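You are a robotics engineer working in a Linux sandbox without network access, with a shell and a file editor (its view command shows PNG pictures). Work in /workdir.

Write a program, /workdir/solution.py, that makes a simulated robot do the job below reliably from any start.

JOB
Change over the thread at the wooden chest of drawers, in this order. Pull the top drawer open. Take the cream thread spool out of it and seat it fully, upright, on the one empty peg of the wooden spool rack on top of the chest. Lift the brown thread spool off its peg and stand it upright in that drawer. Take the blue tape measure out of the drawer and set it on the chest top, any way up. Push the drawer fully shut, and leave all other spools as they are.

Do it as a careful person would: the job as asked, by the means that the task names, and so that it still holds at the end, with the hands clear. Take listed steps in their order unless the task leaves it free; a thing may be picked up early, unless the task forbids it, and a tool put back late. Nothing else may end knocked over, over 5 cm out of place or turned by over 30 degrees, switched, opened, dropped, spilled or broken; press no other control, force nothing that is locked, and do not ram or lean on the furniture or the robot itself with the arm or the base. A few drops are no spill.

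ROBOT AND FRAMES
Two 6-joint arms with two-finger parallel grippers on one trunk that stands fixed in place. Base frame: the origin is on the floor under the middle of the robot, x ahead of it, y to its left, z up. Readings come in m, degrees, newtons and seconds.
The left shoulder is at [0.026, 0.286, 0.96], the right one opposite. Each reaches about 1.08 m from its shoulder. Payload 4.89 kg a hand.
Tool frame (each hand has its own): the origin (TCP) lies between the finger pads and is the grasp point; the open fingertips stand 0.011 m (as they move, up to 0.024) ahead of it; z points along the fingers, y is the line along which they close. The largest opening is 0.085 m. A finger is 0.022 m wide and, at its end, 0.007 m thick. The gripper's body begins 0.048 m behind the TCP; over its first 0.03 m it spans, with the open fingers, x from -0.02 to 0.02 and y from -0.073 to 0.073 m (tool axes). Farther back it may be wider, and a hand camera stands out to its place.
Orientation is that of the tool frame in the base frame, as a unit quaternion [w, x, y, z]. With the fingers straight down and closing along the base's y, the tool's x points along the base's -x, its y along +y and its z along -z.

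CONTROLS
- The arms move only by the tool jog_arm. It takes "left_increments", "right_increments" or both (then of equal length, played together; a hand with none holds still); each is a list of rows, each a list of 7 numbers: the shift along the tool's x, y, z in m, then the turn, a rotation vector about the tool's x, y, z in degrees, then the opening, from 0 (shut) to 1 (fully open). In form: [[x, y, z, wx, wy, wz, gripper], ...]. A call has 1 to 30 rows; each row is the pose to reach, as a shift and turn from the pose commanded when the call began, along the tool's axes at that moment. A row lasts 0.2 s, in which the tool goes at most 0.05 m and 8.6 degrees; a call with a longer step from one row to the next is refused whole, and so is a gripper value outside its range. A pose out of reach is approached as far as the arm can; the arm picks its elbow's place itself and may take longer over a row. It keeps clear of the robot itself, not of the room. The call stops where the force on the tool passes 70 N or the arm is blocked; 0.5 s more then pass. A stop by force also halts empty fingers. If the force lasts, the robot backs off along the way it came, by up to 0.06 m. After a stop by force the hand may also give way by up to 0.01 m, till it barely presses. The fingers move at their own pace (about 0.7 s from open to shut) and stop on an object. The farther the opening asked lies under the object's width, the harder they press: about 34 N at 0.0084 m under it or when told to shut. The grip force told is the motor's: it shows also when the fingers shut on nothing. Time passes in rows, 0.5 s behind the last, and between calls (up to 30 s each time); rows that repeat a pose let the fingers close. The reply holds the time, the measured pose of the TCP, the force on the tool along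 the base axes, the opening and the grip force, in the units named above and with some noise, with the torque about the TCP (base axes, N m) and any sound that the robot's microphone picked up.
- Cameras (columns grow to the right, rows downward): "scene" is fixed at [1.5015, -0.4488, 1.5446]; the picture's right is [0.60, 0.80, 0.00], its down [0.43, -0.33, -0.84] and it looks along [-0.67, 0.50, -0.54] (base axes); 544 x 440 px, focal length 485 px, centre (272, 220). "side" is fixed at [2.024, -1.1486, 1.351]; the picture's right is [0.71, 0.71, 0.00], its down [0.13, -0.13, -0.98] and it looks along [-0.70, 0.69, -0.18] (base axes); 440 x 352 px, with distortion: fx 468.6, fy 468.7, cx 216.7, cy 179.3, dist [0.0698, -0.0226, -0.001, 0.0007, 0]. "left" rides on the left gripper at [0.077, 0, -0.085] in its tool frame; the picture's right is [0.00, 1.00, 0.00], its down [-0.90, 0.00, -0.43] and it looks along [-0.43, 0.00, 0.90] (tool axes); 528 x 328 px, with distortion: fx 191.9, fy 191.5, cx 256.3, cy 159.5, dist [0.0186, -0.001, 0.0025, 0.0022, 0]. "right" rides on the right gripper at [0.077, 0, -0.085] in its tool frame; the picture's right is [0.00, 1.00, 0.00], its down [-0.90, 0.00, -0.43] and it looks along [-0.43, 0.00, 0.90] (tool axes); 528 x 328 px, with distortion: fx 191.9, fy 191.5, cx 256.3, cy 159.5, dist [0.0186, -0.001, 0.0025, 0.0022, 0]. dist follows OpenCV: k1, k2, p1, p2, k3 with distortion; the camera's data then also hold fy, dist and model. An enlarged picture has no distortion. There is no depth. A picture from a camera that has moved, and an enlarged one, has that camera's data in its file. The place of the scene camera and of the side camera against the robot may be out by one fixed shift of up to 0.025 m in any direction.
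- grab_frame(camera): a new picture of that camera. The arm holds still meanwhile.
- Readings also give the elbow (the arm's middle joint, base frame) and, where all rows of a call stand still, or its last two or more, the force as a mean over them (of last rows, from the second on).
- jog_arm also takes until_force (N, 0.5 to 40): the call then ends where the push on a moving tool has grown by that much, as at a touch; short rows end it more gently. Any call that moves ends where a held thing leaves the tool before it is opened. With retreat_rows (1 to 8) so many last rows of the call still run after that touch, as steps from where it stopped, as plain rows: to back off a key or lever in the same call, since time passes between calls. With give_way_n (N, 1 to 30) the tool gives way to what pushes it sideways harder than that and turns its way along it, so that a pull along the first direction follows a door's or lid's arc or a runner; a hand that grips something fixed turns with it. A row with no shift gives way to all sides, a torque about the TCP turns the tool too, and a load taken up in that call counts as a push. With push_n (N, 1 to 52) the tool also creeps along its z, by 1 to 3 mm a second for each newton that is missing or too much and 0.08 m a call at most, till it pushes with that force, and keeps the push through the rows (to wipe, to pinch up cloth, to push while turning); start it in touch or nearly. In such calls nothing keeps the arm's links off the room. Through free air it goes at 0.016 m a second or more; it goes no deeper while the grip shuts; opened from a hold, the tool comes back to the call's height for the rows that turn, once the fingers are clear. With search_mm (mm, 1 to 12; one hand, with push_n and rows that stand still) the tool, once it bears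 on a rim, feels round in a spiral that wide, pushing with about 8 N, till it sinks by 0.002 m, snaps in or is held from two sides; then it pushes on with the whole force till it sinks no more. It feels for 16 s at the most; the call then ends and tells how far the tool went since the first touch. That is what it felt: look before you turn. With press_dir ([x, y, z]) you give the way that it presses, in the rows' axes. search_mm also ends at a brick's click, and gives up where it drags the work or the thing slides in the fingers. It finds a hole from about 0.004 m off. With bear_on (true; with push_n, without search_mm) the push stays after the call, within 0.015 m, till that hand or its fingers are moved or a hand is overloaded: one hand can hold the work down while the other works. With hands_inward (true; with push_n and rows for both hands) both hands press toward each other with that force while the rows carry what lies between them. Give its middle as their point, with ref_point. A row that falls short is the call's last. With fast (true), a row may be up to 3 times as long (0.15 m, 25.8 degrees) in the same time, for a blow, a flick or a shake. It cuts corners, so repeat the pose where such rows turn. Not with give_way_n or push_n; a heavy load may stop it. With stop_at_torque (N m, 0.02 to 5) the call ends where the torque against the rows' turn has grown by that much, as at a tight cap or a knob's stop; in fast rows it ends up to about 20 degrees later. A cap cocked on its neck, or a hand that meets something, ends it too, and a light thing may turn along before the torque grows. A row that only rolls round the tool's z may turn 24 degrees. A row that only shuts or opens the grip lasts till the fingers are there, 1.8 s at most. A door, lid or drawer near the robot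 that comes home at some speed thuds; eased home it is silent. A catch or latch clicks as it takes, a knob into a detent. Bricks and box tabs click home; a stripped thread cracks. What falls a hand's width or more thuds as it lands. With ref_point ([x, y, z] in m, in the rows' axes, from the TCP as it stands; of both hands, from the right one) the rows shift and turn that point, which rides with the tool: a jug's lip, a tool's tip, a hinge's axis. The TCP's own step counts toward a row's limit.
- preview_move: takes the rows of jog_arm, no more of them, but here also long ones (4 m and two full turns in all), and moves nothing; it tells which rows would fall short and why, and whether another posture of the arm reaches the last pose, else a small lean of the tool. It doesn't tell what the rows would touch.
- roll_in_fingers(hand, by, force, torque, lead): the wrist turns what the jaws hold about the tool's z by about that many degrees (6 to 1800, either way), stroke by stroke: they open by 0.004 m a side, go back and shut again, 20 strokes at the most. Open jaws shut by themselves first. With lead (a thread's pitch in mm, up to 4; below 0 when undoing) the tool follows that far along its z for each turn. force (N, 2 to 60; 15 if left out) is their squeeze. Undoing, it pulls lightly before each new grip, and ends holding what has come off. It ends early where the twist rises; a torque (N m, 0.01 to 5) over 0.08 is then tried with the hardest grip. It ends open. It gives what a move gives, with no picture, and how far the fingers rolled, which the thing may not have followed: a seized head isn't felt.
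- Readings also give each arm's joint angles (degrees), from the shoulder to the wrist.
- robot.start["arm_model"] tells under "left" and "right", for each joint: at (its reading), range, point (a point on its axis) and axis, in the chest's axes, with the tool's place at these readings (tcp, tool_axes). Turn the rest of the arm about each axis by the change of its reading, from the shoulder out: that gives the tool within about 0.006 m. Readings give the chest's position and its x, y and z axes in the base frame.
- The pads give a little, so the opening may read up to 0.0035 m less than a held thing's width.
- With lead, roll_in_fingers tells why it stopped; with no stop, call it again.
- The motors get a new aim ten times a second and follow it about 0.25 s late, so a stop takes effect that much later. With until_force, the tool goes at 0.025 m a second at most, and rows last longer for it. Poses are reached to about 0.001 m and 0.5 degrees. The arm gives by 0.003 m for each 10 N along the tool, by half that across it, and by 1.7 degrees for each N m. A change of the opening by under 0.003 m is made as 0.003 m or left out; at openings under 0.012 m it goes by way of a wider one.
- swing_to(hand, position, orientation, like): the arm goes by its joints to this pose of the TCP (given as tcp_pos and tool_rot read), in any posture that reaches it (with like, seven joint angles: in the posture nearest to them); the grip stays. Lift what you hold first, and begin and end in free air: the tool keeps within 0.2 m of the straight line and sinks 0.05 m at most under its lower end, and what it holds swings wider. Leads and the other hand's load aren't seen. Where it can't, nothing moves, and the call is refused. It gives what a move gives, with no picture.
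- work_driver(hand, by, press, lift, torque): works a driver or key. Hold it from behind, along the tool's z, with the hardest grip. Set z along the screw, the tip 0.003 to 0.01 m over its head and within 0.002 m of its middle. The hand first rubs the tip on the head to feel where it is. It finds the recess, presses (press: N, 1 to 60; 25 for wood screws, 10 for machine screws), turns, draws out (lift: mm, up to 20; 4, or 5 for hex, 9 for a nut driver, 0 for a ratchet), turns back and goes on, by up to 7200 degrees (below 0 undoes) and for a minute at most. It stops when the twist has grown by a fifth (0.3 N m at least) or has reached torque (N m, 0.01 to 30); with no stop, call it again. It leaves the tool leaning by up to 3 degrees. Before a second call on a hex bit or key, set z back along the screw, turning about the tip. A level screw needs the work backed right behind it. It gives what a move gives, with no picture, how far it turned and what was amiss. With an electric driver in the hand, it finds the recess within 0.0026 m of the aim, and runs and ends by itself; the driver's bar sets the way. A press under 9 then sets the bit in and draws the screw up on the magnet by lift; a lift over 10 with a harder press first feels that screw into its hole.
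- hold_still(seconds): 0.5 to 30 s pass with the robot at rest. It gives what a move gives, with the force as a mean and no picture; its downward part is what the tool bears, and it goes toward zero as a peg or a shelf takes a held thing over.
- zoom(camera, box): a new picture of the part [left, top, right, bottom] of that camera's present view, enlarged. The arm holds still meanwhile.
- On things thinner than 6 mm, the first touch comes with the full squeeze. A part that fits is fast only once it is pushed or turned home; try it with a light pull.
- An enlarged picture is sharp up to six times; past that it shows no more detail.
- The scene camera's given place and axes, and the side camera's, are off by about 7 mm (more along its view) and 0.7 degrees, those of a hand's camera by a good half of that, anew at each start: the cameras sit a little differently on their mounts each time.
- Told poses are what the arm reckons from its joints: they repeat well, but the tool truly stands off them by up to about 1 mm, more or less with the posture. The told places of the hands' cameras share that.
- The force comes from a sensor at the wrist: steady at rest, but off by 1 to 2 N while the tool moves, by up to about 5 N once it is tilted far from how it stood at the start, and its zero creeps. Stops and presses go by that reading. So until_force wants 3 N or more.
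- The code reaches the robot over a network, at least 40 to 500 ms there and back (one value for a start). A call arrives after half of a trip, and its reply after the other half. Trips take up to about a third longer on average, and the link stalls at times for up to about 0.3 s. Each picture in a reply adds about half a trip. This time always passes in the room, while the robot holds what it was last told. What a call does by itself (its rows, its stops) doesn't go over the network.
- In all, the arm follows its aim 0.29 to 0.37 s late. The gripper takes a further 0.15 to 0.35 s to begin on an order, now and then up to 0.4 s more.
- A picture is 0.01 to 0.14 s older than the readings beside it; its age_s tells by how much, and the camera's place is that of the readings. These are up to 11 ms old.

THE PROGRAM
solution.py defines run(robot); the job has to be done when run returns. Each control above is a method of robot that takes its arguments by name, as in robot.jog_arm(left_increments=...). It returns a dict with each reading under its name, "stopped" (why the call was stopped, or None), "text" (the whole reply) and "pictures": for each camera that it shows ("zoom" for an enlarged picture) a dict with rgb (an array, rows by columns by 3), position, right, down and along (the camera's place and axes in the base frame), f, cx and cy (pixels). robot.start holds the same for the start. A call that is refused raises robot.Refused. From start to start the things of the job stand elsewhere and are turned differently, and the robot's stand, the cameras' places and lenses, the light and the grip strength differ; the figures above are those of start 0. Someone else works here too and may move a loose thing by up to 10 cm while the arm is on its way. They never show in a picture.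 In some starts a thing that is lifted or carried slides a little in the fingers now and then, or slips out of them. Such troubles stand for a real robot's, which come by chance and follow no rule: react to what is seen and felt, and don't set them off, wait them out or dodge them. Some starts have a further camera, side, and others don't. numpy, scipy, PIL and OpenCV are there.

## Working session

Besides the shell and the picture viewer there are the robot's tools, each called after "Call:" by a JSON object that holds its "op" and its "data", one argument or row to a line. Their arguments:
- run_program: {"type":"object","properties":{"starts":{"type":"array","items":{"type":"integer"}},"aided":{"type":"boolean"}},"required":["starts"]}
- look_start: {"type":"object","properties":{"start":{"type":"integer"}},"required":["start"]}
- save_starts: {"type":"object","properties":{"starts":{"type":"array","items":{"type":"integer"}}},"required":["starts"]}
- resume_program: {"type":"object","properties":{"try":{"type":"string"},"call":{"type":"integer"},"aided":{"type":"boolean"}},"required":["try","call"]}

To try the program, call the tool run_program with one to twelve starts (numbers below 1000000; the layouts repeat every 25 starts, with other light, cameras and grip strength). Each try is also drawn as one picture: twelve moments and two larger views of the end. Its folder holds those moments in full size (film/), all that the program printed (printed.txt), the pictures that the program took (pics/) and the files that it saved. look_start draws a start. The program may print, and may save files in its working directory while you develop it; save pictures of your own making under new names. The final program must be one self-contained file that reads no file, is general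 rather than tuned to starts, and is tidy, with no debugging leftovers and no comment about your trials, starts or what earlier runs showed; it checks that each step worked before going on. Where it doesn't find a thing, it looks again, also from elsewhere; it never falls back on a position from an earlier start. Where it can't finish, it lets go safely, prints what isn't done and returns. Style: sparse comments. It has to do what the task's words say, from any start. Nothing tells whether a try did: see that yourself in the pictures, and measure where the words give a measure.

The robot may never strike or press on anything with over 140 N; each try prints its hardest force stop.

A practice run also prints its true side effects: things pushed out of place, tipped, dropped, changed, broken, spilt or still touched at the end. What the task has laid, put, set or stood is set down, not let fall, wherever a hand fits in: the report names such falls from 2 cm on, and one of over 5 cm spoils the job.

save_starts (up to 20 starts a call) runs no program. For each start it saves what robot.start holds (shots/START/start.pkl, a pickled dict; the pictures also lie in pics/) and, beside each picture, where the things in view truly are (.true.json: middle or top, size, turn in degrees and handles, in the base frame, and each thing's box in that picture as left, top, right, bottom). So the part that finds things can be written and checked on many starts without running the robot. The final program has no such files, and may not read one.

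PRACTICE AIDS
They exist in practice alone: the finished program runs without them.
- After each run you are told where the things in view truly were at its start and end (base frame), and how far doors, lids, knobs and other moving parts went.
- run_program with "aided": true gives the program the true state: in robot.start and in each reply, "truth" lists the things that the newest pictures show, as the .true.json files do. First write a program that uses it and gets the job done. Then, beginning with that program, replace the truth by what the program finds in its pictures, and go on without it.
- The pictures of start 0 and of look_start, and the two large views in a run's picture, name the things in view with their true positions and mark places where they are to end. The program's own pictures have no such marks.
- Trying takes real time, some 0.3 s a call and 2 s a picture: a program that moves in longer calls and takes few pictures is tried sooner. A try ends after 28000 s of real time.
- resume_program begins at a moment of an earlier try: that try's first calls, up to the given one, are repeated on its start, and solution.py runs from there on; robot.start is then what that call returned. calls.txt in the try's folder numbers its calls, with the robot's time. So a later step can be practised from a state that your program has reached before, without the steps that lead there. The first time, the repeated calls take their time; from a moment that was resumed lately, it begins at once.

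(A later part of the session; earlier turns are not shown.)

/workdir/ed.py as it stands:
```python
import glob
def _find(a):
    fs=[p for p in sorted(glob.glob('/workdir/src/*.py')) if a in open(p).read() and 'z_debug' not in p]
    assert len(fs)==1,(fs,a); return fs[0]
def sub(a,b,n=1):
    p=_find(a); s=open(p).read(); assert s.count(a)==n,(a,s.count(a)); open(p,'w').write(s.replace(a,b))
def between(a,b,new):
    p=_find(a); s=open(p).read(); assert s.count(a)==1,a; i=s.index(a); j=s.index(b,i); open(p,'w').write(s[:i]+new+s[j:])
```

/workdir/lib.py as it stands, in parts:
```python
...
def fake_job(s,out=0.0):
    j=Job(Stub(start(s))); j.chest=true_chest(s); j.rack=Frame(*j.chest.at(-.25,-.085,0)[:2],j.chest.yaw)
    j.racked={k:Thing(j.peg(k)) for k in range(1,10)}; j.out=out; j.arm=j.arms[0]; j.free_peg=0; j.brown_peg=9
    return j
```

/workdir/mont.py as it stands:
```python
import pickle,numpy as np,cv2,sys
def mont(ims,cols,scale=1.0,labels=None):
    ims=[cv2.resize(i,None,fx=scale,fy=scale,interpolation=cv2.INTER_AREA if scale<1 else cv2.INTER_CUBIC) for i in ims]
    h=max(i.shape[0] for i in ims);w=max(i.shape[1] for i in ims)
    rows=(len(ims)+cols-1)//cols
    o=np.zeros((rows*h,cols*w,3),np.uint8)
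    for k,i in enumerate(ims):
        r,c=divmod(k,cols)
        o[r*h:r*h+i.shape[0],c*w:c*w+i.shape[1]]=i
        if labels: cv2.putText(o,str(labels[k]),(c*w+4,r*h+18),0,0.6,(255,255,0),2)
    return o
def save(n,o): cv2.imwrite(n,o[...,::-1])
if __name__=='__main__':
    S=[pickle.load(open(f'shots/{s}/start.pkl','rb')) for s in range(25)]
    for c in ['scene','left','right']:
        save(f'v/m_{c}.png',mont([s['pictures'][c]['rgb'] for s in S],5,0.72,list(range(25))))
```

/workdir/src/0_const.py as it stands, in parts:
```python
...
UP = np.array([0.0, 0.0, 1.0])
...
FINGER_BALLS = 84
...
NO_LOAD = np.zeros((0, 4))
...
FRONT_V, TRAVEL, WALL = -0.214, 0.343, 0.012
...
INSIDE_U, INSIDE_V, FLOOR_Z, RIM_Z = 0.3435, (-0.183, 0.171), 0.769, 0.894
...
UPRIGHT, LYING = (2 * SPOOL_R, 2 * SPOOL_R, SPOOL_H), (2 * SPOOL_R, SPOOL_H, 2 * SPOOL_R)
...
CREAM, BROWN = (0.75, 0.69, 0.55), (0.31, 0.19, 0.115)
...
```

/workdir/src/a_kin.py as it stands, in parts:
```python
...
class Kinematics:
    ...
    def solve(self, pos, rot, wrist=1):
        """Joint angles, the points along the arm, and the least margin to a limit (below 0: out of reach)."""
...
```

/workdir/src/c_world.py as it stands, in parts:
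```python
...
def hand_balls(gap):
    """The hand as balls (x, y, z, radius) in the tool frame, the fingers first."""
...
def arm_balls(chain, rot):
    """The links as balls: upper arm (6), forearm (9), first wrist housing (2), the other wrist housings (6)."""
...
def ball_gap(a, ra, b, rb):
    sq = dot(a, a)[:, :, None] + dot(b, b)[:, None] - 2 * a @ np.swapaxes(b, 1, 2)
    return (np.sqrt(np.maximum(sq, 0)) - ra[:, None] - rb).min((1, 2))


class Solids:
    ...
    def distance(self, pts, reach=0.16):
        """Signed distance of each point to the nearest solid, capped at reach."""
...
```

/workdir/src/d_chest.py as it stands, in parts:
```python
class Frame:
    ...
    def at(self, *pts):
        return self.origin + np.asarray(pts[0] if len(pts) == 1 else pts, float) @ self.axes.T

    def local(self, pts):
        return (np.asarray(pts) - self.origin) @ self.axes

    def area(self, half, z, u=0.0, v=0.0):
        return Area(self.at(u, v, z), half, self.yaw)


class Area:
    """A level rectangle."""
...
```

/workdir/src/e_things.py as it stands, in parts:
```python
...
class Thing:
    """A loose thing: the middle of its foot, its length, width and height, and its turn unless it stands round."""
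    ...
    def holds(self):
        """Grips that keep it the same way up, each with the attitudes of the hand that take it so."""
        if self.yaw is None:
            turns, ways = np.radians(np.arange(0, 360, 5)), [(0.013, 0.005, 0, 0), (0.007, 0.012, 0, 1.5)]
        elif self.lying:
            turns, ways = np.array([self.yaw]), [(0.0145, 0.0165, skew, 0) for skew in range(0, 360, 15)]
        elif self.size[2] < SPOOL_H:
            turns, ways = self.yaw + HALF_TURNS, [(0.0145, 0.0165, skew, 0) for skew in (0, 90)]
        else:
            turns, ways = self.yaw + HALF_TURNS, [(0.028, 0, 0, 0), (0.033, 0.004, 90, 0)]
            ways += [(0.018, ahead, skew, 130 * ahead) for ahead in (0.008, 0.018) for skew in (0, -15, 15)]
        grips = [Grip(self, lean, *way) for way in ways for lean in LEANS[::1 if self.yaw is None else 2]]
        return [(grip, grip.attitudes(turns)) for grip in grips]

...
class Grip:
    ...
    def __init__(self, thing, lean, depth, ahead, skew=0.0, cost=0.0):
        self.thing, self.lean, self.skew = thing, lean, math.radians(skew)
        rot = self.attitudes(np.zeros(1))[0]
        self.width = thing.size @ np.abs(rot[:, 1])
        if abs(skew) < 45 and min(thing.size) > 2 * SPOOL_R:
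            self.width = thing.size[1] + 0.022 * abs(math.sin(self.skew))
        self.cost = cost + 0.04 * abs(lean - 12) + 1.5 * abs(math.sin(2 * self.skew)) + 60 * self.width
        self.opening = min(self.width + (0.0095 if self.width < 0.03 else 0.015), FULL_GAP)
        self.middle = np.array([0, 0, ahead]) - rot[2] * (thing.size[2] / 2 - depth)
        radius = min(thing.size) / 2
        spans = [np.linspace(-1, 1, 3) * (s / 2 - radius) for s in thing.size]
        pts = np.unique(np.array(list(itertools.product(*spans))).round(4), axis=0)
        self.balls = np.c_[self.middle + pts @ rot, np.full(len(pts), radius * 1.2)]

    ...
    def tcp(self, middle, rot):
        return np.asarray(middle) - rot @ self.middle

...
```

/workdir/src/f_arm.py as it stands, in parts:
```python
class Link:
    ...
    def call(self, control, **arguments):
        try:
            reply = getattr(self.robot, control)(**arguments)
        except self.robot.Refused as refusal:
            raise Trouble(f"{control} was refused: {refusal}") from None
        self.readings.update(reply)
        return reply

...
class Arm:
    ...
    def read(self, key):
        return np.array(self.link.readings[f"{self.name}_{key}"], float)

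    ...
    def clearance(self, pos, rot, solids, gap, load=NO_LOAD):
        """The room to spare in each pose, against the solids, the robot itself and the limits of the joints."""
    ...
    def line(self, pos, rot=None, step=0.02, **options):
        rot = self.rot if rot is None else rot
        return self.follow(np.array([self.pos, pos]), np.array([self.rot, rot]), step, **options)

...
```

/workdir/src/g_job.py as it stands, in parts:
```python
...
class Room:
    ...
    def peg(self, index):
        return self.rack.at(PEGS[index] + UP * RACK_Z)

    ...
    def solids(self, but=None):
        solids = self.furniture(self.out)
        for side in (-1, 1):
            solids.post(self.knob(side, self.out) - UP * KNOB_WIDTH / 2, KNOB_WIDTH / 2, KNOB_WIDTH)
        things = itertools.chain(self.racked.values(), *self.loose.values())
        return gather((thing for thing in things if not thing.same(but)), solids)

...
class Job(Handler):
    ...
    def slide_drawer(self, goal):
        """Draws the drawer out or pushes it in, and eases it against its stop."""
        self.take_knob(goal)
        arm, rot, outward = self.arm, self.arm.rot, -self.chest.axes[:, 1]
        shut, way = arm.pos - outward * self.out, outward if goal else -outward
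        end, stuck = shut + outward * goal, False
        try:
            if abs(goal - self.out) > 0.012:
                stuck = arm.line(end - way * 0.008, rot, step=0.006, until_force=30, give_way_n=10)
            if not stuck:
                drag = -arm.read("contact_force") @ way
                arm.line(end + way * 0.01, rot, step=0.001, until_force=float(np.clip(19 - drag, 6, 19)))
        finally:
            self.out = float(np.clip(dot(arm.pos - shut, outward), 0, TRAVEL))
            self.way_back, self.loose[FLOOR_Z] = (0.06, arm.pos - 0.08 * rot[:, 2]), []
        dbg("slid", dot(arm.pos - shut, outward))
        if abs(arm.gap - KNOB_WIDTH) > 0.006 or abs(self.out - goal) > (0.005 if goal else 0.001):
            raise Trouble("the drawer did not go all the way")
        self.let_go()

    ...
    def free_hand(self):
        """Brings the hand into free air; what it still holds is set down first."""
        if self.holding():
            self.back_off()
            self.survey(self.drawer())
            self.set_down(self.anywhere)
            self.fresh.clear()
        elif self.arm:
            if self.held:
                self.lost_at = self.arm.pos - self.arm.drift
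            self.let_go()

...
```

```bash
cd /workdir && python3 - <<'E'
from ed import *
sub('''        return Area(self.at(u, v, z), half, self.yaw)''','''        return Area(self.at(u, v, 0) * (1, 1, 0) + UP * z, half, self.yaw)''')
sub('''                drag = -arm.read("contact_force") @ way
                arm.line(end + way * 0.01, rot, step=0.001, until_force=float(np.clip(19 - drag, 6, 19)))
''','''                drag = -arm.read("contact_force") @ way
                arm.line(end + way * 0.011, rot, step=0.001, until_force=float(np.clip(25 - drag, 12, 25)))
''')
sub('''        """Brings the hand into free air; what it still holds is set down first."""
''','''        """Brings the hand into free air; what it still holds is set down first."""
        if self.held:
            self.link.call("hold_still", seconds=1.5)
''')
sub('''            turns, ways = np.array([self.yaw]), [(0.0145, 0.0165, skew, 0) for skew in range(0, 360, 15)]
''','''            skews = [skew for skew in range(0, 360, 15) if skew % 180 not in (30, 45, 135, 150)]
            turns, ways = np.array([self.yaw]), [(0.0145, 0.0165, skew, 0) for skew in skews]
''')
between('''        self.width = thing.size @ np.abs(rot[:, 1])''','''        self.cost = cost''','''        across = np.abs(rot[:2, 1]) + 1e-6
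        self.width = min(thing.size[:2] @ across, *((thing.size[:2] + 0.03 * across[::-1]) / across))
''')
E
cat > t27.py <<'E'
from lib import *
import lib,sys
s=int(sys.argv[1])
j=fake_job(s,TRAVEL)
j.racked[0]=Thing(j.peg(0))
base=[Thing(j.chest.at(u,-.399,FLOOR_Z),(.029,.029,.043)) for u in np.arange(-2,3)*.1]
def why(arm,pos,rot,solids,gap,load):
    q,chain,margin=arm.kin.solve(pos,rot); b=np.r_[hand_balls(gap),load]; H=pos+b[:,:3]@rot.T
    L,R=arm_balls(chain,rot[None]); d=solids.distance(H)-b[:,3]-np.clip(-b[:,2]*.05,0,.008); k=d.argmin()
    dl=solids.distance(L[0,2:])-R[2:]-.015
    self_=2*(ball_gap(H[None,FINGER_BALLS:],b[FINGER_BALLS:,3],L[:,:17],R[:17])-.028)
    return f"lim{(margin[0]-.08)*.3:.3f} hand{d[k]:.3f}@{b[k,:3].round(3)}->{j.chest.local(H[k]).round(3)} link{dl.min():.3f}#{dl.argmin()+2} self{self_[0]:.3f}"
for u,v,yaw in ((-.15,-.1865,90),(-.15,-.2,0),(-.15,-.2,45)):
    sp=Thing(j.chest.at(u,v,FLOOR_Z),LYING,math.radians(yaw)+j.chest.yaw,BROWN); j.loose[FLOOR_Z]=base+[sp]; solids=j.solids(sp)
    res=[]
    for arm in j.arms:
      for grip,rot in sp.holds():
        rot=rot[0]; pos=grip.tcp(sp.middle,rot)
        for sl in (0,1):
            way=rot[:,2]/rot[2,2]*.125 if sl else UP*.125
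            sh=(0,.1,.25,.45,.7,1)
            r=[arm.clearance(pos+way*k,rot,solids,grip.opening,grip.balls if k>=(.25 if sl else 1) else NO_LOAD)[0] for k in sh]
            res.append((min(r),arm.name,grip.lean,round(math.degrees(grip.skew)),sl,sh[np.argmin(r)],why(arm,pos+way*sh[np.argmin(r)],rot,solids,grip.opening,NO_LOAD)))
    print(u,v,yaw)
    for r in sorted(res,key=lambda r:-r[0])[:4]: print('  ',f"{r[0]:.4f}",*r[1:])
E
(python3 t27.py 1 > v/o1.txt &  python3 t27.py 19 > v/o2.txt; wait); cat v/o1.txt v/o2.txt
```

```text
-0.15 -0.1865 90
   -0.0234 left -30 180 1 0.1 lim0.330 hand-0.023@[-0.043 -0.009 -0.112]->[-0.141 -0.221  0.929] link0.006#15 self0.068
   -0.0238 left -30 165 1 0.25 lim0.304 hand-0.024@[-0.043  0.009 -0.092]->[-0.168 -0.218  0.93 ] link0.032#15 self0.072
   -0.0238 left -30 180 0 0.25 lim0.331 hand-0.024@[-0.043 -0.009 -0.092]->[-0.141 -0.204  0.93 ] link0.026#15 self0.068
   -0.0238 left -30 195 1 0.25 lim0.322 hand-0.024@[-0.043 -0.009 -0.092]->[-0.132 -0.218  0.93 ] link0.014#15 self0.063
-0.15 -0.2 0
   -0.0114 left -30 270 1 0.1 lim0.328 hand-0.011@[-0.043 -0.009 -0.112]->[-0.141 -0.234  0.929] link0.000#15 self0.068
   -0.0133 left -40 240 1 0 lim0.239 hand0.001@[-0.043  0.009 -0.112]->[-0.183 -0.239  0.91 ] link-0.013#15 self0.081
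   -0.0149 left -30 255 1 0.1 lim0.304 hand-0.015@[-0.043  0.009 -0.112]->[-0.168 -0.231  0.929] link0.013#15 self0.072
   -0.0149 left -30 285 1 0.1 lim0.320 hand-0.015@[-0.043 -0.009 -0.112]->[-0.132 -0.231  0.929] link-0.004#15 self0.063
-0.15 -0.2 45
   -0.0088 left -40 180 1 0.1 lim0.242 hand-0.009@[-0.043  0.009 -0.112]->[-0.199 -0.236  0.922] link0.026#15 self0.080
   -0.0115 left -50 285 1 0 lim0.291 hand-0.010@[-0.005 -0.048 -0.027]->[-0.1   -0.174  0.815] link-0.011#17 self0.032
   -0.0119 left -50 180 1 0 lim0.194 hand-0.006@[-0.01   0.04   0.016]->[-0.174 -0.167  0.792] link-0.012#15 self0.086
   -0.0133 left -40 195 1 0 lim0.239 hand0.000@[-0.01   0.043  0.014]->[-0.184 -0.173  0.792] link-0.013#15 self0.081
-0.15 -0.1865 90
   -0.0091 right -40 195 1 0 lim0.238 hand-0.004@[-0.01  -0.043  0.014]->[-0.11  -0.169  0.792] link-0.009#15 self0.081
   -0.0191 right -40 195 0 0.25 lim0.238 hand-0.019@[-0.043 -0.009 -0.092]->[-0.132 -0.22   0.926] link0.022#15 self0.081
   -0.0234 right -30 180 1 0.1 lim0.274 hand-0.023@[-0.043 -0.009 -0.112]->[-0.141 -0.221  0.929] link0.020#15 self0.073
   -0.0238 right -30 165 1 0.25 lim0.297 hand-0.024@[-0.043  0.009 -0.092]->[-0.168 -0.218  0.93 ] link0.024#15 self0.069
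-0.15 -0.2 0
   0.0007 right -40 300 1 0 lim0.191 hand0.001@[-0.043 -0.009 -0.112]->[-0.117 -0.239  0.91 ] link0.014#15 self0.080
   -0.0091 right -50 300 1 0 lim0.182 hand0.000@[ 0.081  0.    -0.1  ]->[-0.079 -0.322  0.796] link-0.009#15 self0.085
   -0.0094 right -40 285 1 0 lim0.238 hand0.005@[ 0.01  -0.028  0.02 ]->[-0.122 -0.198  0.775] link-0.009#15 self0.081
   -0.0114 right -30 270 1 0.1 lim0.279 hand-0.011@[-0.043 -0.009 -0.112]->[-0.141 -0.234  0.929] link0.016#15 self0.073
-0.15 -0.2 45
   0.0007 right -40 255 1 0 lim0.191 hand0.001@[-0.043 -0.009 -0.112]->[-0.117 -0.239  0.91 ] link0.014#15 self0.080
   -0.0091 right -50 255 1 0 lim0.182 hand0.000@[ 0.081  0.    -0.1  ]->[-0.079 -0.322  0.796] link-0.009#15 self0.085
   -0.0094 right -40 240 1 0 lim0.238 hand0.006@[-0.043 -0.009 -0.112]->[-0.128 -0.246  0.91 ] link-0.009#15 self0.081
   -0.0149 right -30 240 1 0.1 lim0.255 hand-0.015@[-0.043 -0.009 -0.112]->[-0.132 -0.231  0.929] link0.032#15 self0.074
```

```bash
cd /workdir && ls && wc -l src/* && cat src/0_const.py src/a_kin.py
```

```text
build.py
ed.py
lg.sh
lib.py
mont.py
old
pics
runs
shots
solution.py
src
start0
summ.py
t1.py
t10.py
t11.py
t12.py
t13.py
t14.py
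t15.py
t16.py
t17.py
t18.py
t19.py
t2.py
t20.py
t21.py
t22.py
t23.py
t24.py
t25.py
t26.py
t27.py
t3.py
t4.py
t5.py
t6.py
t7.py
t8.py
t9.py
v
   42 src/0_const.py
  102 src/a_kin.py
   63 src/b_view.py
   71 src/c_world.py
  220 src/d_chest.py
  290 src/e_things.py
  196 src/f_arm.py
  604 src/g_job.py
   57 src/z_debug.py
 1645 total
"""Thread changeover at a chest of drawers."""
import copy
import heapq
import itertools
import math

import cv2
import numpy as np
from scipy.optimize import least_squares, minimize
from scipy.spatial.transform import Rotation, Slerp

UP = np.array([0.0, 0.0, 1.0])
FULL_GAP = 0.085
FINGER_BALLS = 84
BEAM = (0.06, 0, 0.775), (0.11, 0.55, 0.025)
LEANS = range(-50, 70, 5)
HALF_TURNS = np.array([0, math.pi])
NO_LOAD = np.zeros((0, 4))
JOINT_WEIGHTS = np.array([1.0, 1.0, 0.8, 0.4, 0.4, 0.25])

# Sizes of the furniture and the things; the chest's own axes are u (along the front) and v (toward the back).
TOP_HALF, TOP_Z = np.array([0.4, 0.225]), 0.95
FRONT_V, TRAVEL, WALL = -0.214, 0.343, 0.012
KNOB_U, KNOB_V, KNOB_Z, KNOB_WIDTH = 0.201, -0.238, 0.831, 0.034
INSIDE_U, INSIDE_V, FLOOR_Z, RIM_Z = 0.3435, (-0.183, 0.171), 0.769, 0.894
SPOOL_R, SPOOL_H, REEL_H = 0.0145, 0.054, 0.043
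RACK_HALF, RACK_Z, PEG_H = (0.05, 0.14), 0.962, 0.038
PEGS = np.array([(u, v, 0.0) for u in (-0.023, 0.023) for v in np.arange(-2, 3) * 0.052])
UPRIGHT, LYING = (2 * SPOOL_R, 2 * SPOOL_R, SPOOL_H), (2 * SPOOL_R, SPOOL_H, 2 * SPOOL_R)
TAPE_SIZE = (0.072, 0.032, 0.067)

# Colours, as shares of the white of a spool's end.
CREAM, BROWN = (0.75, 0.69, 0.55), (0.31, 0.19, 0.115)
WOOD = (0.81, 0.68, 0.53)


class Trouble(Exception):
    """A step did not go as it should."""


class OutOfReach(Trouble):
    """No way of holding a thing suits both its place and its goal."""


def unit(v):
    v = np.asarray(v, float)
    return v / np.maximum(np.linalg.norm(v, axis=-1, keepdims=True), 1e-12)


def rotm(vec):
    return Rotation.from_rotvec(vec).as_matrix()


def rotv(mat):
    return Rotation.from_matrix(mat).as_rotvec()


def dot(a, b):
    return np.sum(a * b, axis=-1)


def angle_about(axis, a, b):
    return np.arctan2(dot(axis, np.cross(a, b)), dot(a, b) - dot(a, axis) * dot(b, axis))


def tool_axes(heading, lean, flip=False):
    """Fingers leaning from straight down toward the heading, closing level; the camera is above unless flipped."""
    h = np.array([math.cos(heading), math.sin(heading), 0.0])
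    z = math.sin(lean) * h - math.cos(lean) * UP
    x = (math.cos(lean) * h + math.sin(lean) * UP) * (-1 if flip else 1)
    return np.column_stack([x, np.cross(z, x), z])


class Kinematics:
    """Closed-form model of one arm."""

    JOINTS = [0, 1, 3, 4, 5, 6]

    def __init__(self, model, origin):
        j = self.JOINTS
        self.q0 = np.radians(model["at"])[j]
        self.limits = np.radians(model["range"])[j]
        self.pts = np.array(model["point"])[j] + origin
        self.axes = unit(np.array(model["axis"])[j])
        self.tcp = np.array(model["tcp"]) + origin
        self.rot = np.array(model["tool_axes"]).T
        p, a = self.pts, self.axes
        centre = p[4] + a[4] * dot(self.tcp - p[4], a[4])
        self.hand = dot(self.tcp - centre, self.rot[:, 2])
        self.offset = dot(centre - p[0], a[1])
        self.link5 = dot(centre - p[3], a[4])
        self.ahead = np.cross(a[1], UP)
        flat = lambda v: np.array([dot(v, self.ahead), v[2]])
        self.upper, self.fore = flat(p[2] - p[1]), flat(p[3] - p[2])
        self.lateral = [dot(v - p[0], a[1]) for v in p[1:4]]
        self.foot = np.array([p[0, 0], p[0, 1], p[1, 2]])

    def solve(self, pos, rot, wrist=1):
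        """Joint angles, the points along the arm, and the least margin to a limit (below 0: out of reach)."""
        pos = np.atleast_2d(pos)
        rot = np.broadcast_to(rot, (len(pos), 3, 3))
        a, z = self.axes, rot[:, :, 2]
        centre = pos - self.hand * z
        d = centre - self.foot
        radius = np.maximum(np.hypot(d[:, 0], d[:, 1]), abs(self.offset) + 1e-6)
        yaw = np.arctan2(d[:, 1], d[:, 0]) - np.arcsin(self.offset / radius)
        ahead = np.stack([np.cos(yaw), np.sin(yaw), 0 * yaw], -1)
        side = np.cross(UP, ahead)
        a5 = wrist * unit(np.cross(side, z)) * np.sign(dot(np.cross(a[1], self.rot[:, 2]), a[4]))
        w1 = centre - self.link5 * a5 - self.foot
        r, h = dot(w1, ahead), w1[:, 2]
        l1, l2 = np.linalg.norm(self.upper), np.linalg.norm(self.fore)
        cos_bend = (r * r + h * h - l1 * l1 - l2 * l2) / (2 * l1 * l2)
        bend = np.arccos(np.clip(cos_bend, -1, 1))
        lean = np.arctan2(r, h) - np.arctan2(l2 * np.sin(bend), l1 + l2 * np.cos(bend))
        lean0, fore0 = math.atan2(*self.upper), math.atan2(*self.fore)
        pitch = np.arctan2(dot(a5, ahead), a5[:, 2]) - math.atan2(dot(a[4], self.ahead), a[4][2])
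        s5, s6 = dot(a[3], a[1]), dot(a[5], self.rot[:, 2])
        dq = np.stack([
            angle_about(a[0], self.ahead, ahead),
            lean - lean0,
            bend - (fore0 - lean0),
            np.sign(s5) * (pitch - (lean + bend - fore0)),
            angle_about(a5, side, z) - angle_about(a[4], a[1], self.rot[:, 2]),
            np.sign(s6) * (angle_about(z, a5, rot[:, :, 0]) - angle_about(self.rot[:, 2], a[4], self.rot[:, 0])),
        ], -1)
        middle = self.limits.mean(1)
        q = (self.q0 + dq - middle + np.pi) % (2 * np.pi) - np.pi + middle
        margin = np.minimum(q - self.limits[:, 0], self.limits[:, 1] - q).min(1)
        margin = np.minimum(margin, np.arccos(np.clip(np.abs(dot(side, z)), 0, 1)))
        margin = np.minimum(margin, bend - 0.1)
        elbow = self.foot + l1 * (np.sin(lean)[:, None] * ahead + np.cos(lean)[:, None] * UP)
        wrist1 = self.foot + r[:, None] * ahead + h[:, None] * UP
        chain = np.stack([
            self.foot + self.lateral[0] * side, elbow + self.lateral[0] * side, elbow + self.lateral[1] * side,
            wrist1 + self.lateral[2] * side, wrist1 + self.offset * side, centre], 1)
        return q, chain, margin

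    def forward(self, q):
        rot, shift = np.eye(3), 0
        for p, a, d in zip(self.pts, self.axes, (np.atleast_2d(q) - self.q0).T):
            step = rotm(np.outer(d, a))
            rot, shift = rot @ step, shift + (rot @ (p - step @ p)[..., None])[..., 0]
        return rot @ self.tcp + shift, rot @ self.rot
```

```bash
cd /workdir && cat src/b_view.py src/c_world.py src/d_chest.py
```

```text
class View:
    """One picture with its camera."""

    def __init__(self, pic):
        self.rgb = np.asarray(pic["rgb"])
        self.origin = np.array(pic["position"], float)
        self.axes = rotm(rotv(np.column_stack([pic["right"], pic["down"], pic["along"]])))
        self.focal = np.array([pic["f"], pic.get("fy", pic["f"])], float)
        self.centre = np.array([pic["cx"], pic["cy"]], float) - 0.5
        self.dist = np.array(pic.get("dist", np.zeros(5)), float)
        self.size = np.array(self.rgb.shape[1::-1])
        self.clear, self.tint, self.corrected = np.ones(self.rgb.shape[:2], np.uint8), np.ones(3), False

    def moved(self, shift, turn):
        """The same picture with its camera shifted and turned in its own axes."""
        view = copy.copy(self)
        view.origin, view.axes = self.origin + self.axes @ shift, self.axes @ rotm(turn)
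        return view

    def hide(self, centres, radii):
        depths = (centres - self.origin) @ self.axes[:, 2]
        for px, radius, depth in zip(self.project(centres), radii, depths):
            if depth > 0.03:
                cv2.circle(self.clear, px.round().astype(int).tolist(), int(self.focal[0] * radius / depth) + 1, 0, -1)

    def warp(self, xy):
        k1, k2, p1, p2, k3 = self.dist
        x, y = xy[..., 0], xy[..., 1]
        r2 = np.minimum(x * x + y * y, 4.0)
        gain = 1 + r2 * (k1 + r2 * (k2 + r2 * k3))
        return np.stack([x * gain + 2 * p1 * x * y + p2 * (r2 + 2 * x * x),
                         y * gain + p1 * (r2 + 2 * y * y) + 2 * p2 * x * y], -1)

    def project(self, pts):
        local = (np.asarray(pts) - self.origin) @ self.axes
        return self.warp(local[..., :2] / np.maximum(local[..., 2:], 1e-3)) * self.focal + self.centre

    def rays(self, px):
        target = (np.asarray(px, float) - self.centre) / self.focal
        xy = target
        for _ in range(6):
            xy = xy + target - self.warp(xy)
        return unit(np.concatenate([xy, np.ones_like(xy[..., :1])], -1) @ self.axes.T)

    def hit(self, px, point, normal=UP):
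        ray = self.rays(px)
        return self.origin + ray * (dot(point - self.origin, normal) / dot(ray, normal))[..., None]

    def sees(self, pts, border=1):
        px = self.project(pts)
        return np.all((px >= border) & (px <= self.size - 1 - border), axis=-1)

    def shows(self, pts):
        return self.sees(pts) & (self.sample(pts, self.clear) > 0)

    def sample(self, pts, image=None):
        image = self.rgb if image is None else image
        px = np.clip(self.project(pts), -5, 5000).astype(np.float32)
        grid = px if px.ndim == 3 else px.reshape(-1, 1, 2)
        out = cv2.remap(image, grid[..., 0], grid[..., 1], cv2.INTER_LINEAR, borderMode=cv2.BORDER_REPLICATE)
        return out.reshape(px.shape[:-1] + image.shape[2:])


def tip_ahead(gap):
    return 0.024 - 0.013 * (gap / FULL_GAP) ** 2.9


def hand_balls(gap):
    """The hand as balls (x, y, z, radius) in the tool frame, the fingers first."""
    tip, y = tip_ahead(gap), gap / 2
    fingers, rest = [], []
    for s in (-1, 1):
        for d in np.linspace(0.001, 0.036, 7):
            fingers += [(x, s * (y + t), tip - d, 0.001) for x in (-0.01, 0.01) for t in (0.001, 0.006)]
            fingers += [(x, s * (y + 0.004 + 0.48 * d), tip - d - 0.002, 0.003) for x in (-0.0045, 0.0045)]
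        rest += [(x, s * (y + d), tip - 0.048, 0.0105) for x in (-0.005, 0.005) for d in (0.007, 0.021)]
        rest += [(0, s * ((y + 0.023) * (1 - t) + 0.059 * t), (tip - 0.05) * (1 - t) - 0.085 * t, 0.011)
                 for t in (0.33, 0.66, 1)]
        rest += [(x, s * (y / 2 + 0.011), tip / 2 - 0.06, 0.009) for x in (-0.01, 0.01)]
        rest += [(0, s * 0.013, -0.068, 0.021), (0, s * 0.026, -0.086, 0.021)]
        rest += [(-0.043, s * 0.009, z, 0.015) for z in (-0.092, -0.112)]
    rest += [(0.027 * math.cos(t), 0.027 * math.sin(t), -0.108, 0.012) for t in np.arange(8) * math.pi / 4]
    rest += [(0, 0, z, 0.04) for z in (-0.127, -0.15, -0.175, -0.2)]
    rest += [(0.081, 0, -0.1, 0.022), (0.052, 0, -0.115, 0.011)]
    return np.array(fingers + rest)


def arm_balls(chain, rot):
    """The links as balls: upper arm (6), forearm (9), first wrist housing (2), the other wrist housings (6)."""
    shoulder, elbow_in, elbow_out, wrist1, wrist2, centre = np.moveaxis(chain, 1, 0)
    parts = [(shoulder, elbow_in, np.linspace(0, 1, 6), [0.075, 0.06, 0.055, 0.055, 0.06, 0.075]),
             (elbow_out, wrist1, np.linspace(0, 0.92, 9), [0.065] + [0.045] * 8),
             (wrist1, wrist2, [-0.22, 0.3], [0.048] * 2),
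             (wrist2, centre, [-0.27, 0.1, 0.5, 1.0], [0.048] * 4),
             (centre, centre - rot[:, :, 2], [0.03, -0.03], [0.048, 0.042])]
    pts = [a[:, None] + np.reshape(t, (1, -1, 1)) * (b - a)[:, None] for a, b, t, _ in parts]
    return np.concatenate(pts, 1), np.concatenate([r for *_, r in parts])


def ball_gap(a, ra, b, rb):
    sq = dot(a, a)[:, :, None] + dot(b, b)[:, None] - 2 * a @ np.swapaxes(b, 1, 2)
    return (np.sqrt(np.maximum(sq, 0)) - ra[:, None] - rb).min((1, 2))


class Solids:
    """Upright boxes and cylinders that the robot has to keep clear of."""

    def __init__(self):
        self.items = []

    def box(self, centre, half, yaw=0.0, rounding=0.0):
        self.items.append((np.array(centre, float), np.array(half, float), yaw, rounding))

    def post(self, foot, radius, height):
        self.box(foot + UP * height / 2, [0, 0, height / 2], 0.0, radius)

    def distance(self, pts, reach=0.16):
        """Signed distance of each point to the nearest solid, capped at reach."""
        x, y, z = (np.ascontiguousarray(pts[..., i], np.float32).ravel() for i in range(3))
        best = np.full(len(x), reach, np.float32)
        for centre, half, yaw, rounding in self.items:
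            c, s = math.cos(yaw), math.sin(yaw)
            wide = np.array([abs(c) * half[0] + abs(s) * half[1], abs(s) * half[0] + abs(c) * half[1]]) + rounding
            near = np.flatnonzero((np.abs(z - centre[2]) < half[2] + best) & (np.abs(x - centre[0]) < wide[0] + best)
                                  & (np.abs(y - centre[1]) < wide[1] + best))
            dx, dy = x[near] - centre[0], y[near] - centre[1]
            a, b = np.abs(c * dx + s * dy) - half[0], np.abs(c * dy - s * dx) - half[1]
            flat = np.hypot(np.maximum(a, 0), np.maximum(b, 0)) + np.minimum(np.maximum(a, b), 0) - rounding
            tall = np.abs(z[near] - centre[2]) - half[2]
            d = np.hypot(np.maximum(flat, 0), np.maximum(tall, 0)) + np.minimum(np.maximum(flat, tall), 0)
            best[near] = np.minimum(best[near], d)
        return best.reshape(pts.shape[:-1])


class Frame:
    """A place and a turn on the floor."""

    def __init__(self, x, y, yaw):
        self.origin, self.yaw = np.array([x, y, 0.0]), yaw
        self.axes = rotm(UP * yaw)

    def at(self, *pts):
        return self.origin + np.asarray(pts[0] if len(pts) == 1 else pts, float) @ self.axes.T

    def local(self, pts):
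        return (np.asarray(pts) - self.origin) @ self.axes

    def area(self, half, z, u=0.0, v=0.0):
        return Area(self.at(u, v, 0) * (1, 1, 0) + UP * z, half, self.yaw)


class Area:
    """A level rectangle."""

    def __init__(self, middle, half, yaw=0.0):
        self.middle, self.half, self.yaw = np.array(middle, float), np.ones(2) * half, yaw
        self.frame, self.z = Frame(*middle[:2], yaw), middle[2]

    def raised(self, rise, margin=0.0):
        return Area(self.middle + UP * rise, np.maximum(self.half + margin, 0), self.yaw)

    def grid(self, step):
        counts = np.ceil(self.half / step - 0.01)
        u, v = (np.clip(np.arange(-n, n + 1) * step, -h, h) for n, h in zip(counts, self.half))
        return self.frame.at(np.stack([*np.meshgrid(u, v), np.full((len(v), len(u)), self.z)], -1))

    def points(self, step):
        return self.grid(step).reshape(-1, 3)

    def covers(self, pts):
        return np.all(np.abs(self.frame.local(pts)[..., :2]) < self.half, axis=-1)


def warmth_and_light(rgb):
    log = np.log(cv2.GaussianBlur(rgb.astype(np.float32), (0, 0), 0.7) + 12)
    return np.dstack([log[..., 0] - log[..., 2], log[..., 1]])


def wood_level(feature):
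    """The warmth that parts wood from wall and floor."""
    warmth = feature[..., 0][feature[..., 1] > np.percentile(feature[..., 1], 40)]
    scaled = np.clip(warmth * 170 + 20, 0, 255).astype(np.uint8)
    return (cv2.threshold(scaled, 0, 255, cv2.THRESH_OTSU)[0] - 20) / 170


def search_chest(view, near=None):
    """Places for the chest, best first, at which wood ends along the rim of its top and fills its body."""
    feature = warmth_and_light(view.rgb)
    other = ((feature[..., 0] < wood_level(feature)) & (feature[..., 1] > 4.0)).astype(np.float32)
    if near is None:
        middle, reach, yaws = view.hit(view.size / 2, UP * TOP_Z), 0.6, np.radians(np.arange(0, 180, 2.5))
    else:
        middle, reach, yaws = near.origin, 0.12, near.yaw + np.radians(np.arange(-8, 9))
    step, n = 0.0125, round(reach / 0.0125)
    nu, nv = np.round(TOP_HALF / step).astype(int)

    def around(image, du=0, dv=0):
        row, col = image.shape[0] // 2 + dv, image.shape[1] // 2 + du
        return image[row - n:row + n + 1, col - n:col + n + 1]

    found = []
    for yaw in yaws:
        grid = Frame(*middle[:2], yaw).area(TOP_HALF + reach + step, TOP_Z).grid(step)
        flat, seen = view.sample(grid, feature / np.float32([0.2, 0.4])), view.sees(grid)
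        beyond, score = view.sample(grid, other) * seen, 0
        for axis, box, du, dv in ((1, (1, 2 * nv - 1), nu, 0), (0, (2 * nu - 1, 1), 0, nv)):
            rise = np.clip(np.roll(flat, -1, axis) - np.roll(flat, 1, axis), -1, 1).sum(-1) * seen
            for sign in (-1, 1):
                edge = around(cv2.blur(-sign * rise, box), sign * du, sign * dv)
                free = around(cv2.blur(np.roll(beyond, -sign, axis), box), sign * du, sign * dv)
                score += np.sqrt(np.maximum(edge, 0)) * (1 + free ** 2)
        for drop in (0, 0.25, 0.5):
            cut = grid - UP * drop
            foreign = np.where(view.sees(cut), view.sample(cut, other), np.float32(0.05))
            score *= np.exp(-2 * around(cv2.blur(foreign, (2 * nu - 3, 2 * nv - 3))))
        row, col = np.unravel_index(score.argmax(), score.shape)
        chest = Frame(*around(grid)[row, col, :2], yaw)
        facing_away = chest.local(np.zeros(3))[1] > 0
        found.append((score.max(), Frame(*chest.origin[:2], yaw + math.pi * facing_away)))
    return sorted(found, key=lambda f: -f[0])


def fit_chest(chest, views, reach):
    """Refines the chest's place on the rim of its top; also tells how many points of the rim agree."""
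    rim, out = [], []
    for axis, sign in itertools.product((0, 1), (-1, 1)):
        for t in np.arange(-TOP_HALF[1 - axis] + 0.03, TOP_HALF[1 - axis] - 0.02, 0.015):
            p = np.array([t, t, TOP_Z])
            p[axis] = sign * TOP_HALF[axis]
            rim.append(p)
            out.append(np.eye(3)[axis] * sign)
    rim, out = np.array(rim), np.array(out)
    features, misses = [warmth_and_light(view.rgb) for view in views], []
    for span in (reach, reach / 2, 0.006):
        offsets = np.arange(-span - 0.004, span + 0.0041, 0.0005)
        found, index = [], []
        for view, feature in zip(views, features):
            lines = chest.at(rim[:, None] + offsets[:, None] * out[:, None])
            along = np.cross(UP, out) @ chest.axes.T
            f = np.mean([view.sample(lines + d * along[:, None], feature) for d in (-0.005, 0, 0.005)], 0)
            drop = np.maximum((f[:, :-6] - f[:, 6:]) / (0.2, 0.4), 0).sum(-1)
            peak = drop.argmax(1)
            good = view.sees(lines).all(1) & (drop.max(1) > 0.2) & (f[..., 1].min(1) > f[:, 0, 1] - 1.3)
            good &= f[:, 0, 0] > np.percentile(feature[..., 0], 95) - 0.45
            found.append(lines[np.arange(len(rim)), peak + 3][good])
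            index.append(np.flatnonzero(good))
        found, index = np.concatenate(found), np.concatenate(index)
        start = np.array([*chest.origin[:2], chest.yaw])

        def misfit(x):
            return np.r_[dot(Frame(*x).local(found) - rim[index], out[index]), (x - start) * 0.05]

        fit = least_squares(misfit, start, loss="cauchy", f_scale=span / 5)
        chest, misses = Frame(*fit.x), np.abs(fit.fun[:-3])
    return chest, [int(np.sum((misses < 0.003) & (out[index, axis] != 0))) for axis in (0, 1)]


def find_discs(view, area):
    """The middles of the white spool ends that show in this area."""
    span = np.linalg.norm(area.middle - view.origin) / view.focal[0]
    step = float(np.clip(span * 0.8, 0.0006, 0.001))
    grid = area.grid(step)
    pale = cv2.GaussianBlur(view.rgb.astype(np.float32), (0, 0), max(0.4 * step / span, 0.3)).min(2)
    flat = view.sample(grid, pale)
    n = round(0.018 / step)
    radius = np.hypot(*np.mgrid[-n:n + 1, -n:n + 1]) * step

    def ring(image, low, high):
        kernel = ((radius >= low) & (radius <= high)).astype(np.float32)
        return cv2.filter2D(image, -1, kernel / kernel.sum())

    white = ring(flat, 0.0065, 0.0115)
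    rough = np.sqrt(np.maximum(ring(flat * flat, 0.0065, 0.0115) - white ** 2, 0))
    score = (white - ring(flat, 0, 0.003) - 2 * rough) / (white + 10)
    score *= white > 0.97 * ring(flat, 0.0155, 0.018)
    peaks = (score > 0.1) & (score == cv2.dilate(score, np.ones((n, n)))) & (white > 0.45 * np.percentile(pale, 99))
    middles = [centre_bore(view, pale, point) for point in grid[peaks & view.shows(grid)]]
    return np.reshape([middle for middle in middles if middle is not None], (-1, 3))


def centre_bore(view, pale, middle):
    """Centres a point on the bore in a spool's upper end; None if there is no bore."""
    turn = np.arange(32) * math.pi / 16
    spokes = np.c_[np.cos(turn), np.sin(turn), 0 * turn]
    radii = np.arange(0.0005, 0.0105, 0.0001)
    for _ in range(3):
        pts = middle + spokes[:, None] * radii[:, None]
        if not view.sees(pts).all():
            return None
        level = view.sample(pts, pale)
        white, dark = np.median(level[:, -25:]), level[:, :35].min(1, keepdims=True)
        if np.median(dark) > 0.85 * white or np.percentile(level[:, -25:], 8) < 0.75 * white:
            return None
        share = np.clip((white - level) / np.maximum(white - dark, 1), 0, 1)
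        share[np.arange(len(radii)) < level[:, :35].argmin(1)[:, None]] = 1
        edge = radii[0] + np.clip((share - 0.25) / 0.5, 0, 1).sum(1) * 0.0001
        middle = middle + 2 * np.mean(edge[:, None] * spokes, 0)
    return middle if 0.002 < edge.mean() < 0.0058 and edge.std() < 0.0009 else None


def fit_rack(tops, prior_yaw):
    """The rack's frame from the tops of the spools on it; None if they don't stand like that."""
    tops, best = tops * (1, 1, 0), (4, None)
    for a, b in itertools.combinations(tops, 2):
        if abs(np.linalg.norm(b - a) - 0.104) > 0.008:
            continue
        yaw = prior_yaw + (math.atan2(*(b - a)[1::-1]) - prior_yaw) % math.pi - math.pi / 2
        for peg in PEGS:
            frame = Frame(*((a + b) / 2 - rotm(UP * yaw) @ peg)[:2], yaw)
            miss = np.linalg.norm(tops[:, None] - frame.at(PEGS), axis=2).min(0)
            votes = np.sum(np.maximum(1 - (miss / 0.014) ** 2, 0))
            if votes > best[0]:
                best = (votes, frame)
    return best[1] and settle_rack(best[1], tops)


def pegs_under(rack, tops):
    """The peg that each of these tops stands on, or -1."""
    miss = np.linalg.norm((tops[:, None] - rack.at(PEGS))[..., :2], axis=2)
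    return np.where(miss.min(1) < 0.013, miss.argmin(1), -1)


def settle_rack(rack, tops):
    pegs, start = pegs_under(rack, tops), np.array([*rack.origin[:2], rack.yaw])

    def misfit(x):
        return np.r_[(Frame(*x).at(PEGS[pegs]) - tops)[pegs >= 0, :2].ravel(), (x - start) * 0.01]

    return Frame(*least_squares(misfit, start, loss="soft_l1", f_scale=0.0007).x)


def calibrate(views, rack):
    """The shift and turn of the hand's camera that make its views of the rack's spools agree; None if none does."""
    z, seen = RACK_Z + SPOOL_H, []
    for view in views:
        tops = find_discs(view, rack.area(np.add(RACK_HALF, 0.02), z))
        pegs = pegs_under(rack, tops)
        if np.sum(pegs >= 0) >= 5:
            seen.append((view, view.project(tops[pegs >= 0]), pegs[pegs >= 0]))
    if len(seen) < 3:
        return None

    def misses(x):
        places, slack = Frame(*x[6:9]).at(PEGS + UP * z), x[9:].reshape(-1, 3)
        return np.concatenate([(view.moved(x[:3], x[3:6]).hit(px, UP * z - s) + s - places[pegs])[:, :2].ravel()
                               for (view, px, pegs), s in zip(seen, slack)])

    def misfit(x):
        return np.r_[2.5 * np.arcsinh(misses(x) / 0.0005), x[:3] / 0.004, x[3:6] / 0.005, x[9:] / 0.0006]

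    x = least_squares(misfit, np.r_[np.zeros(6), rack.origin[:2], rack.yaw, np.zeros(3 * len(seen))], x_scale=0.01).x
    return x[:6] if np.percentile(np.abs(misses(x)), 90) < 0.001 and np.abs(x[9:]).max() < 0.003 else None
```

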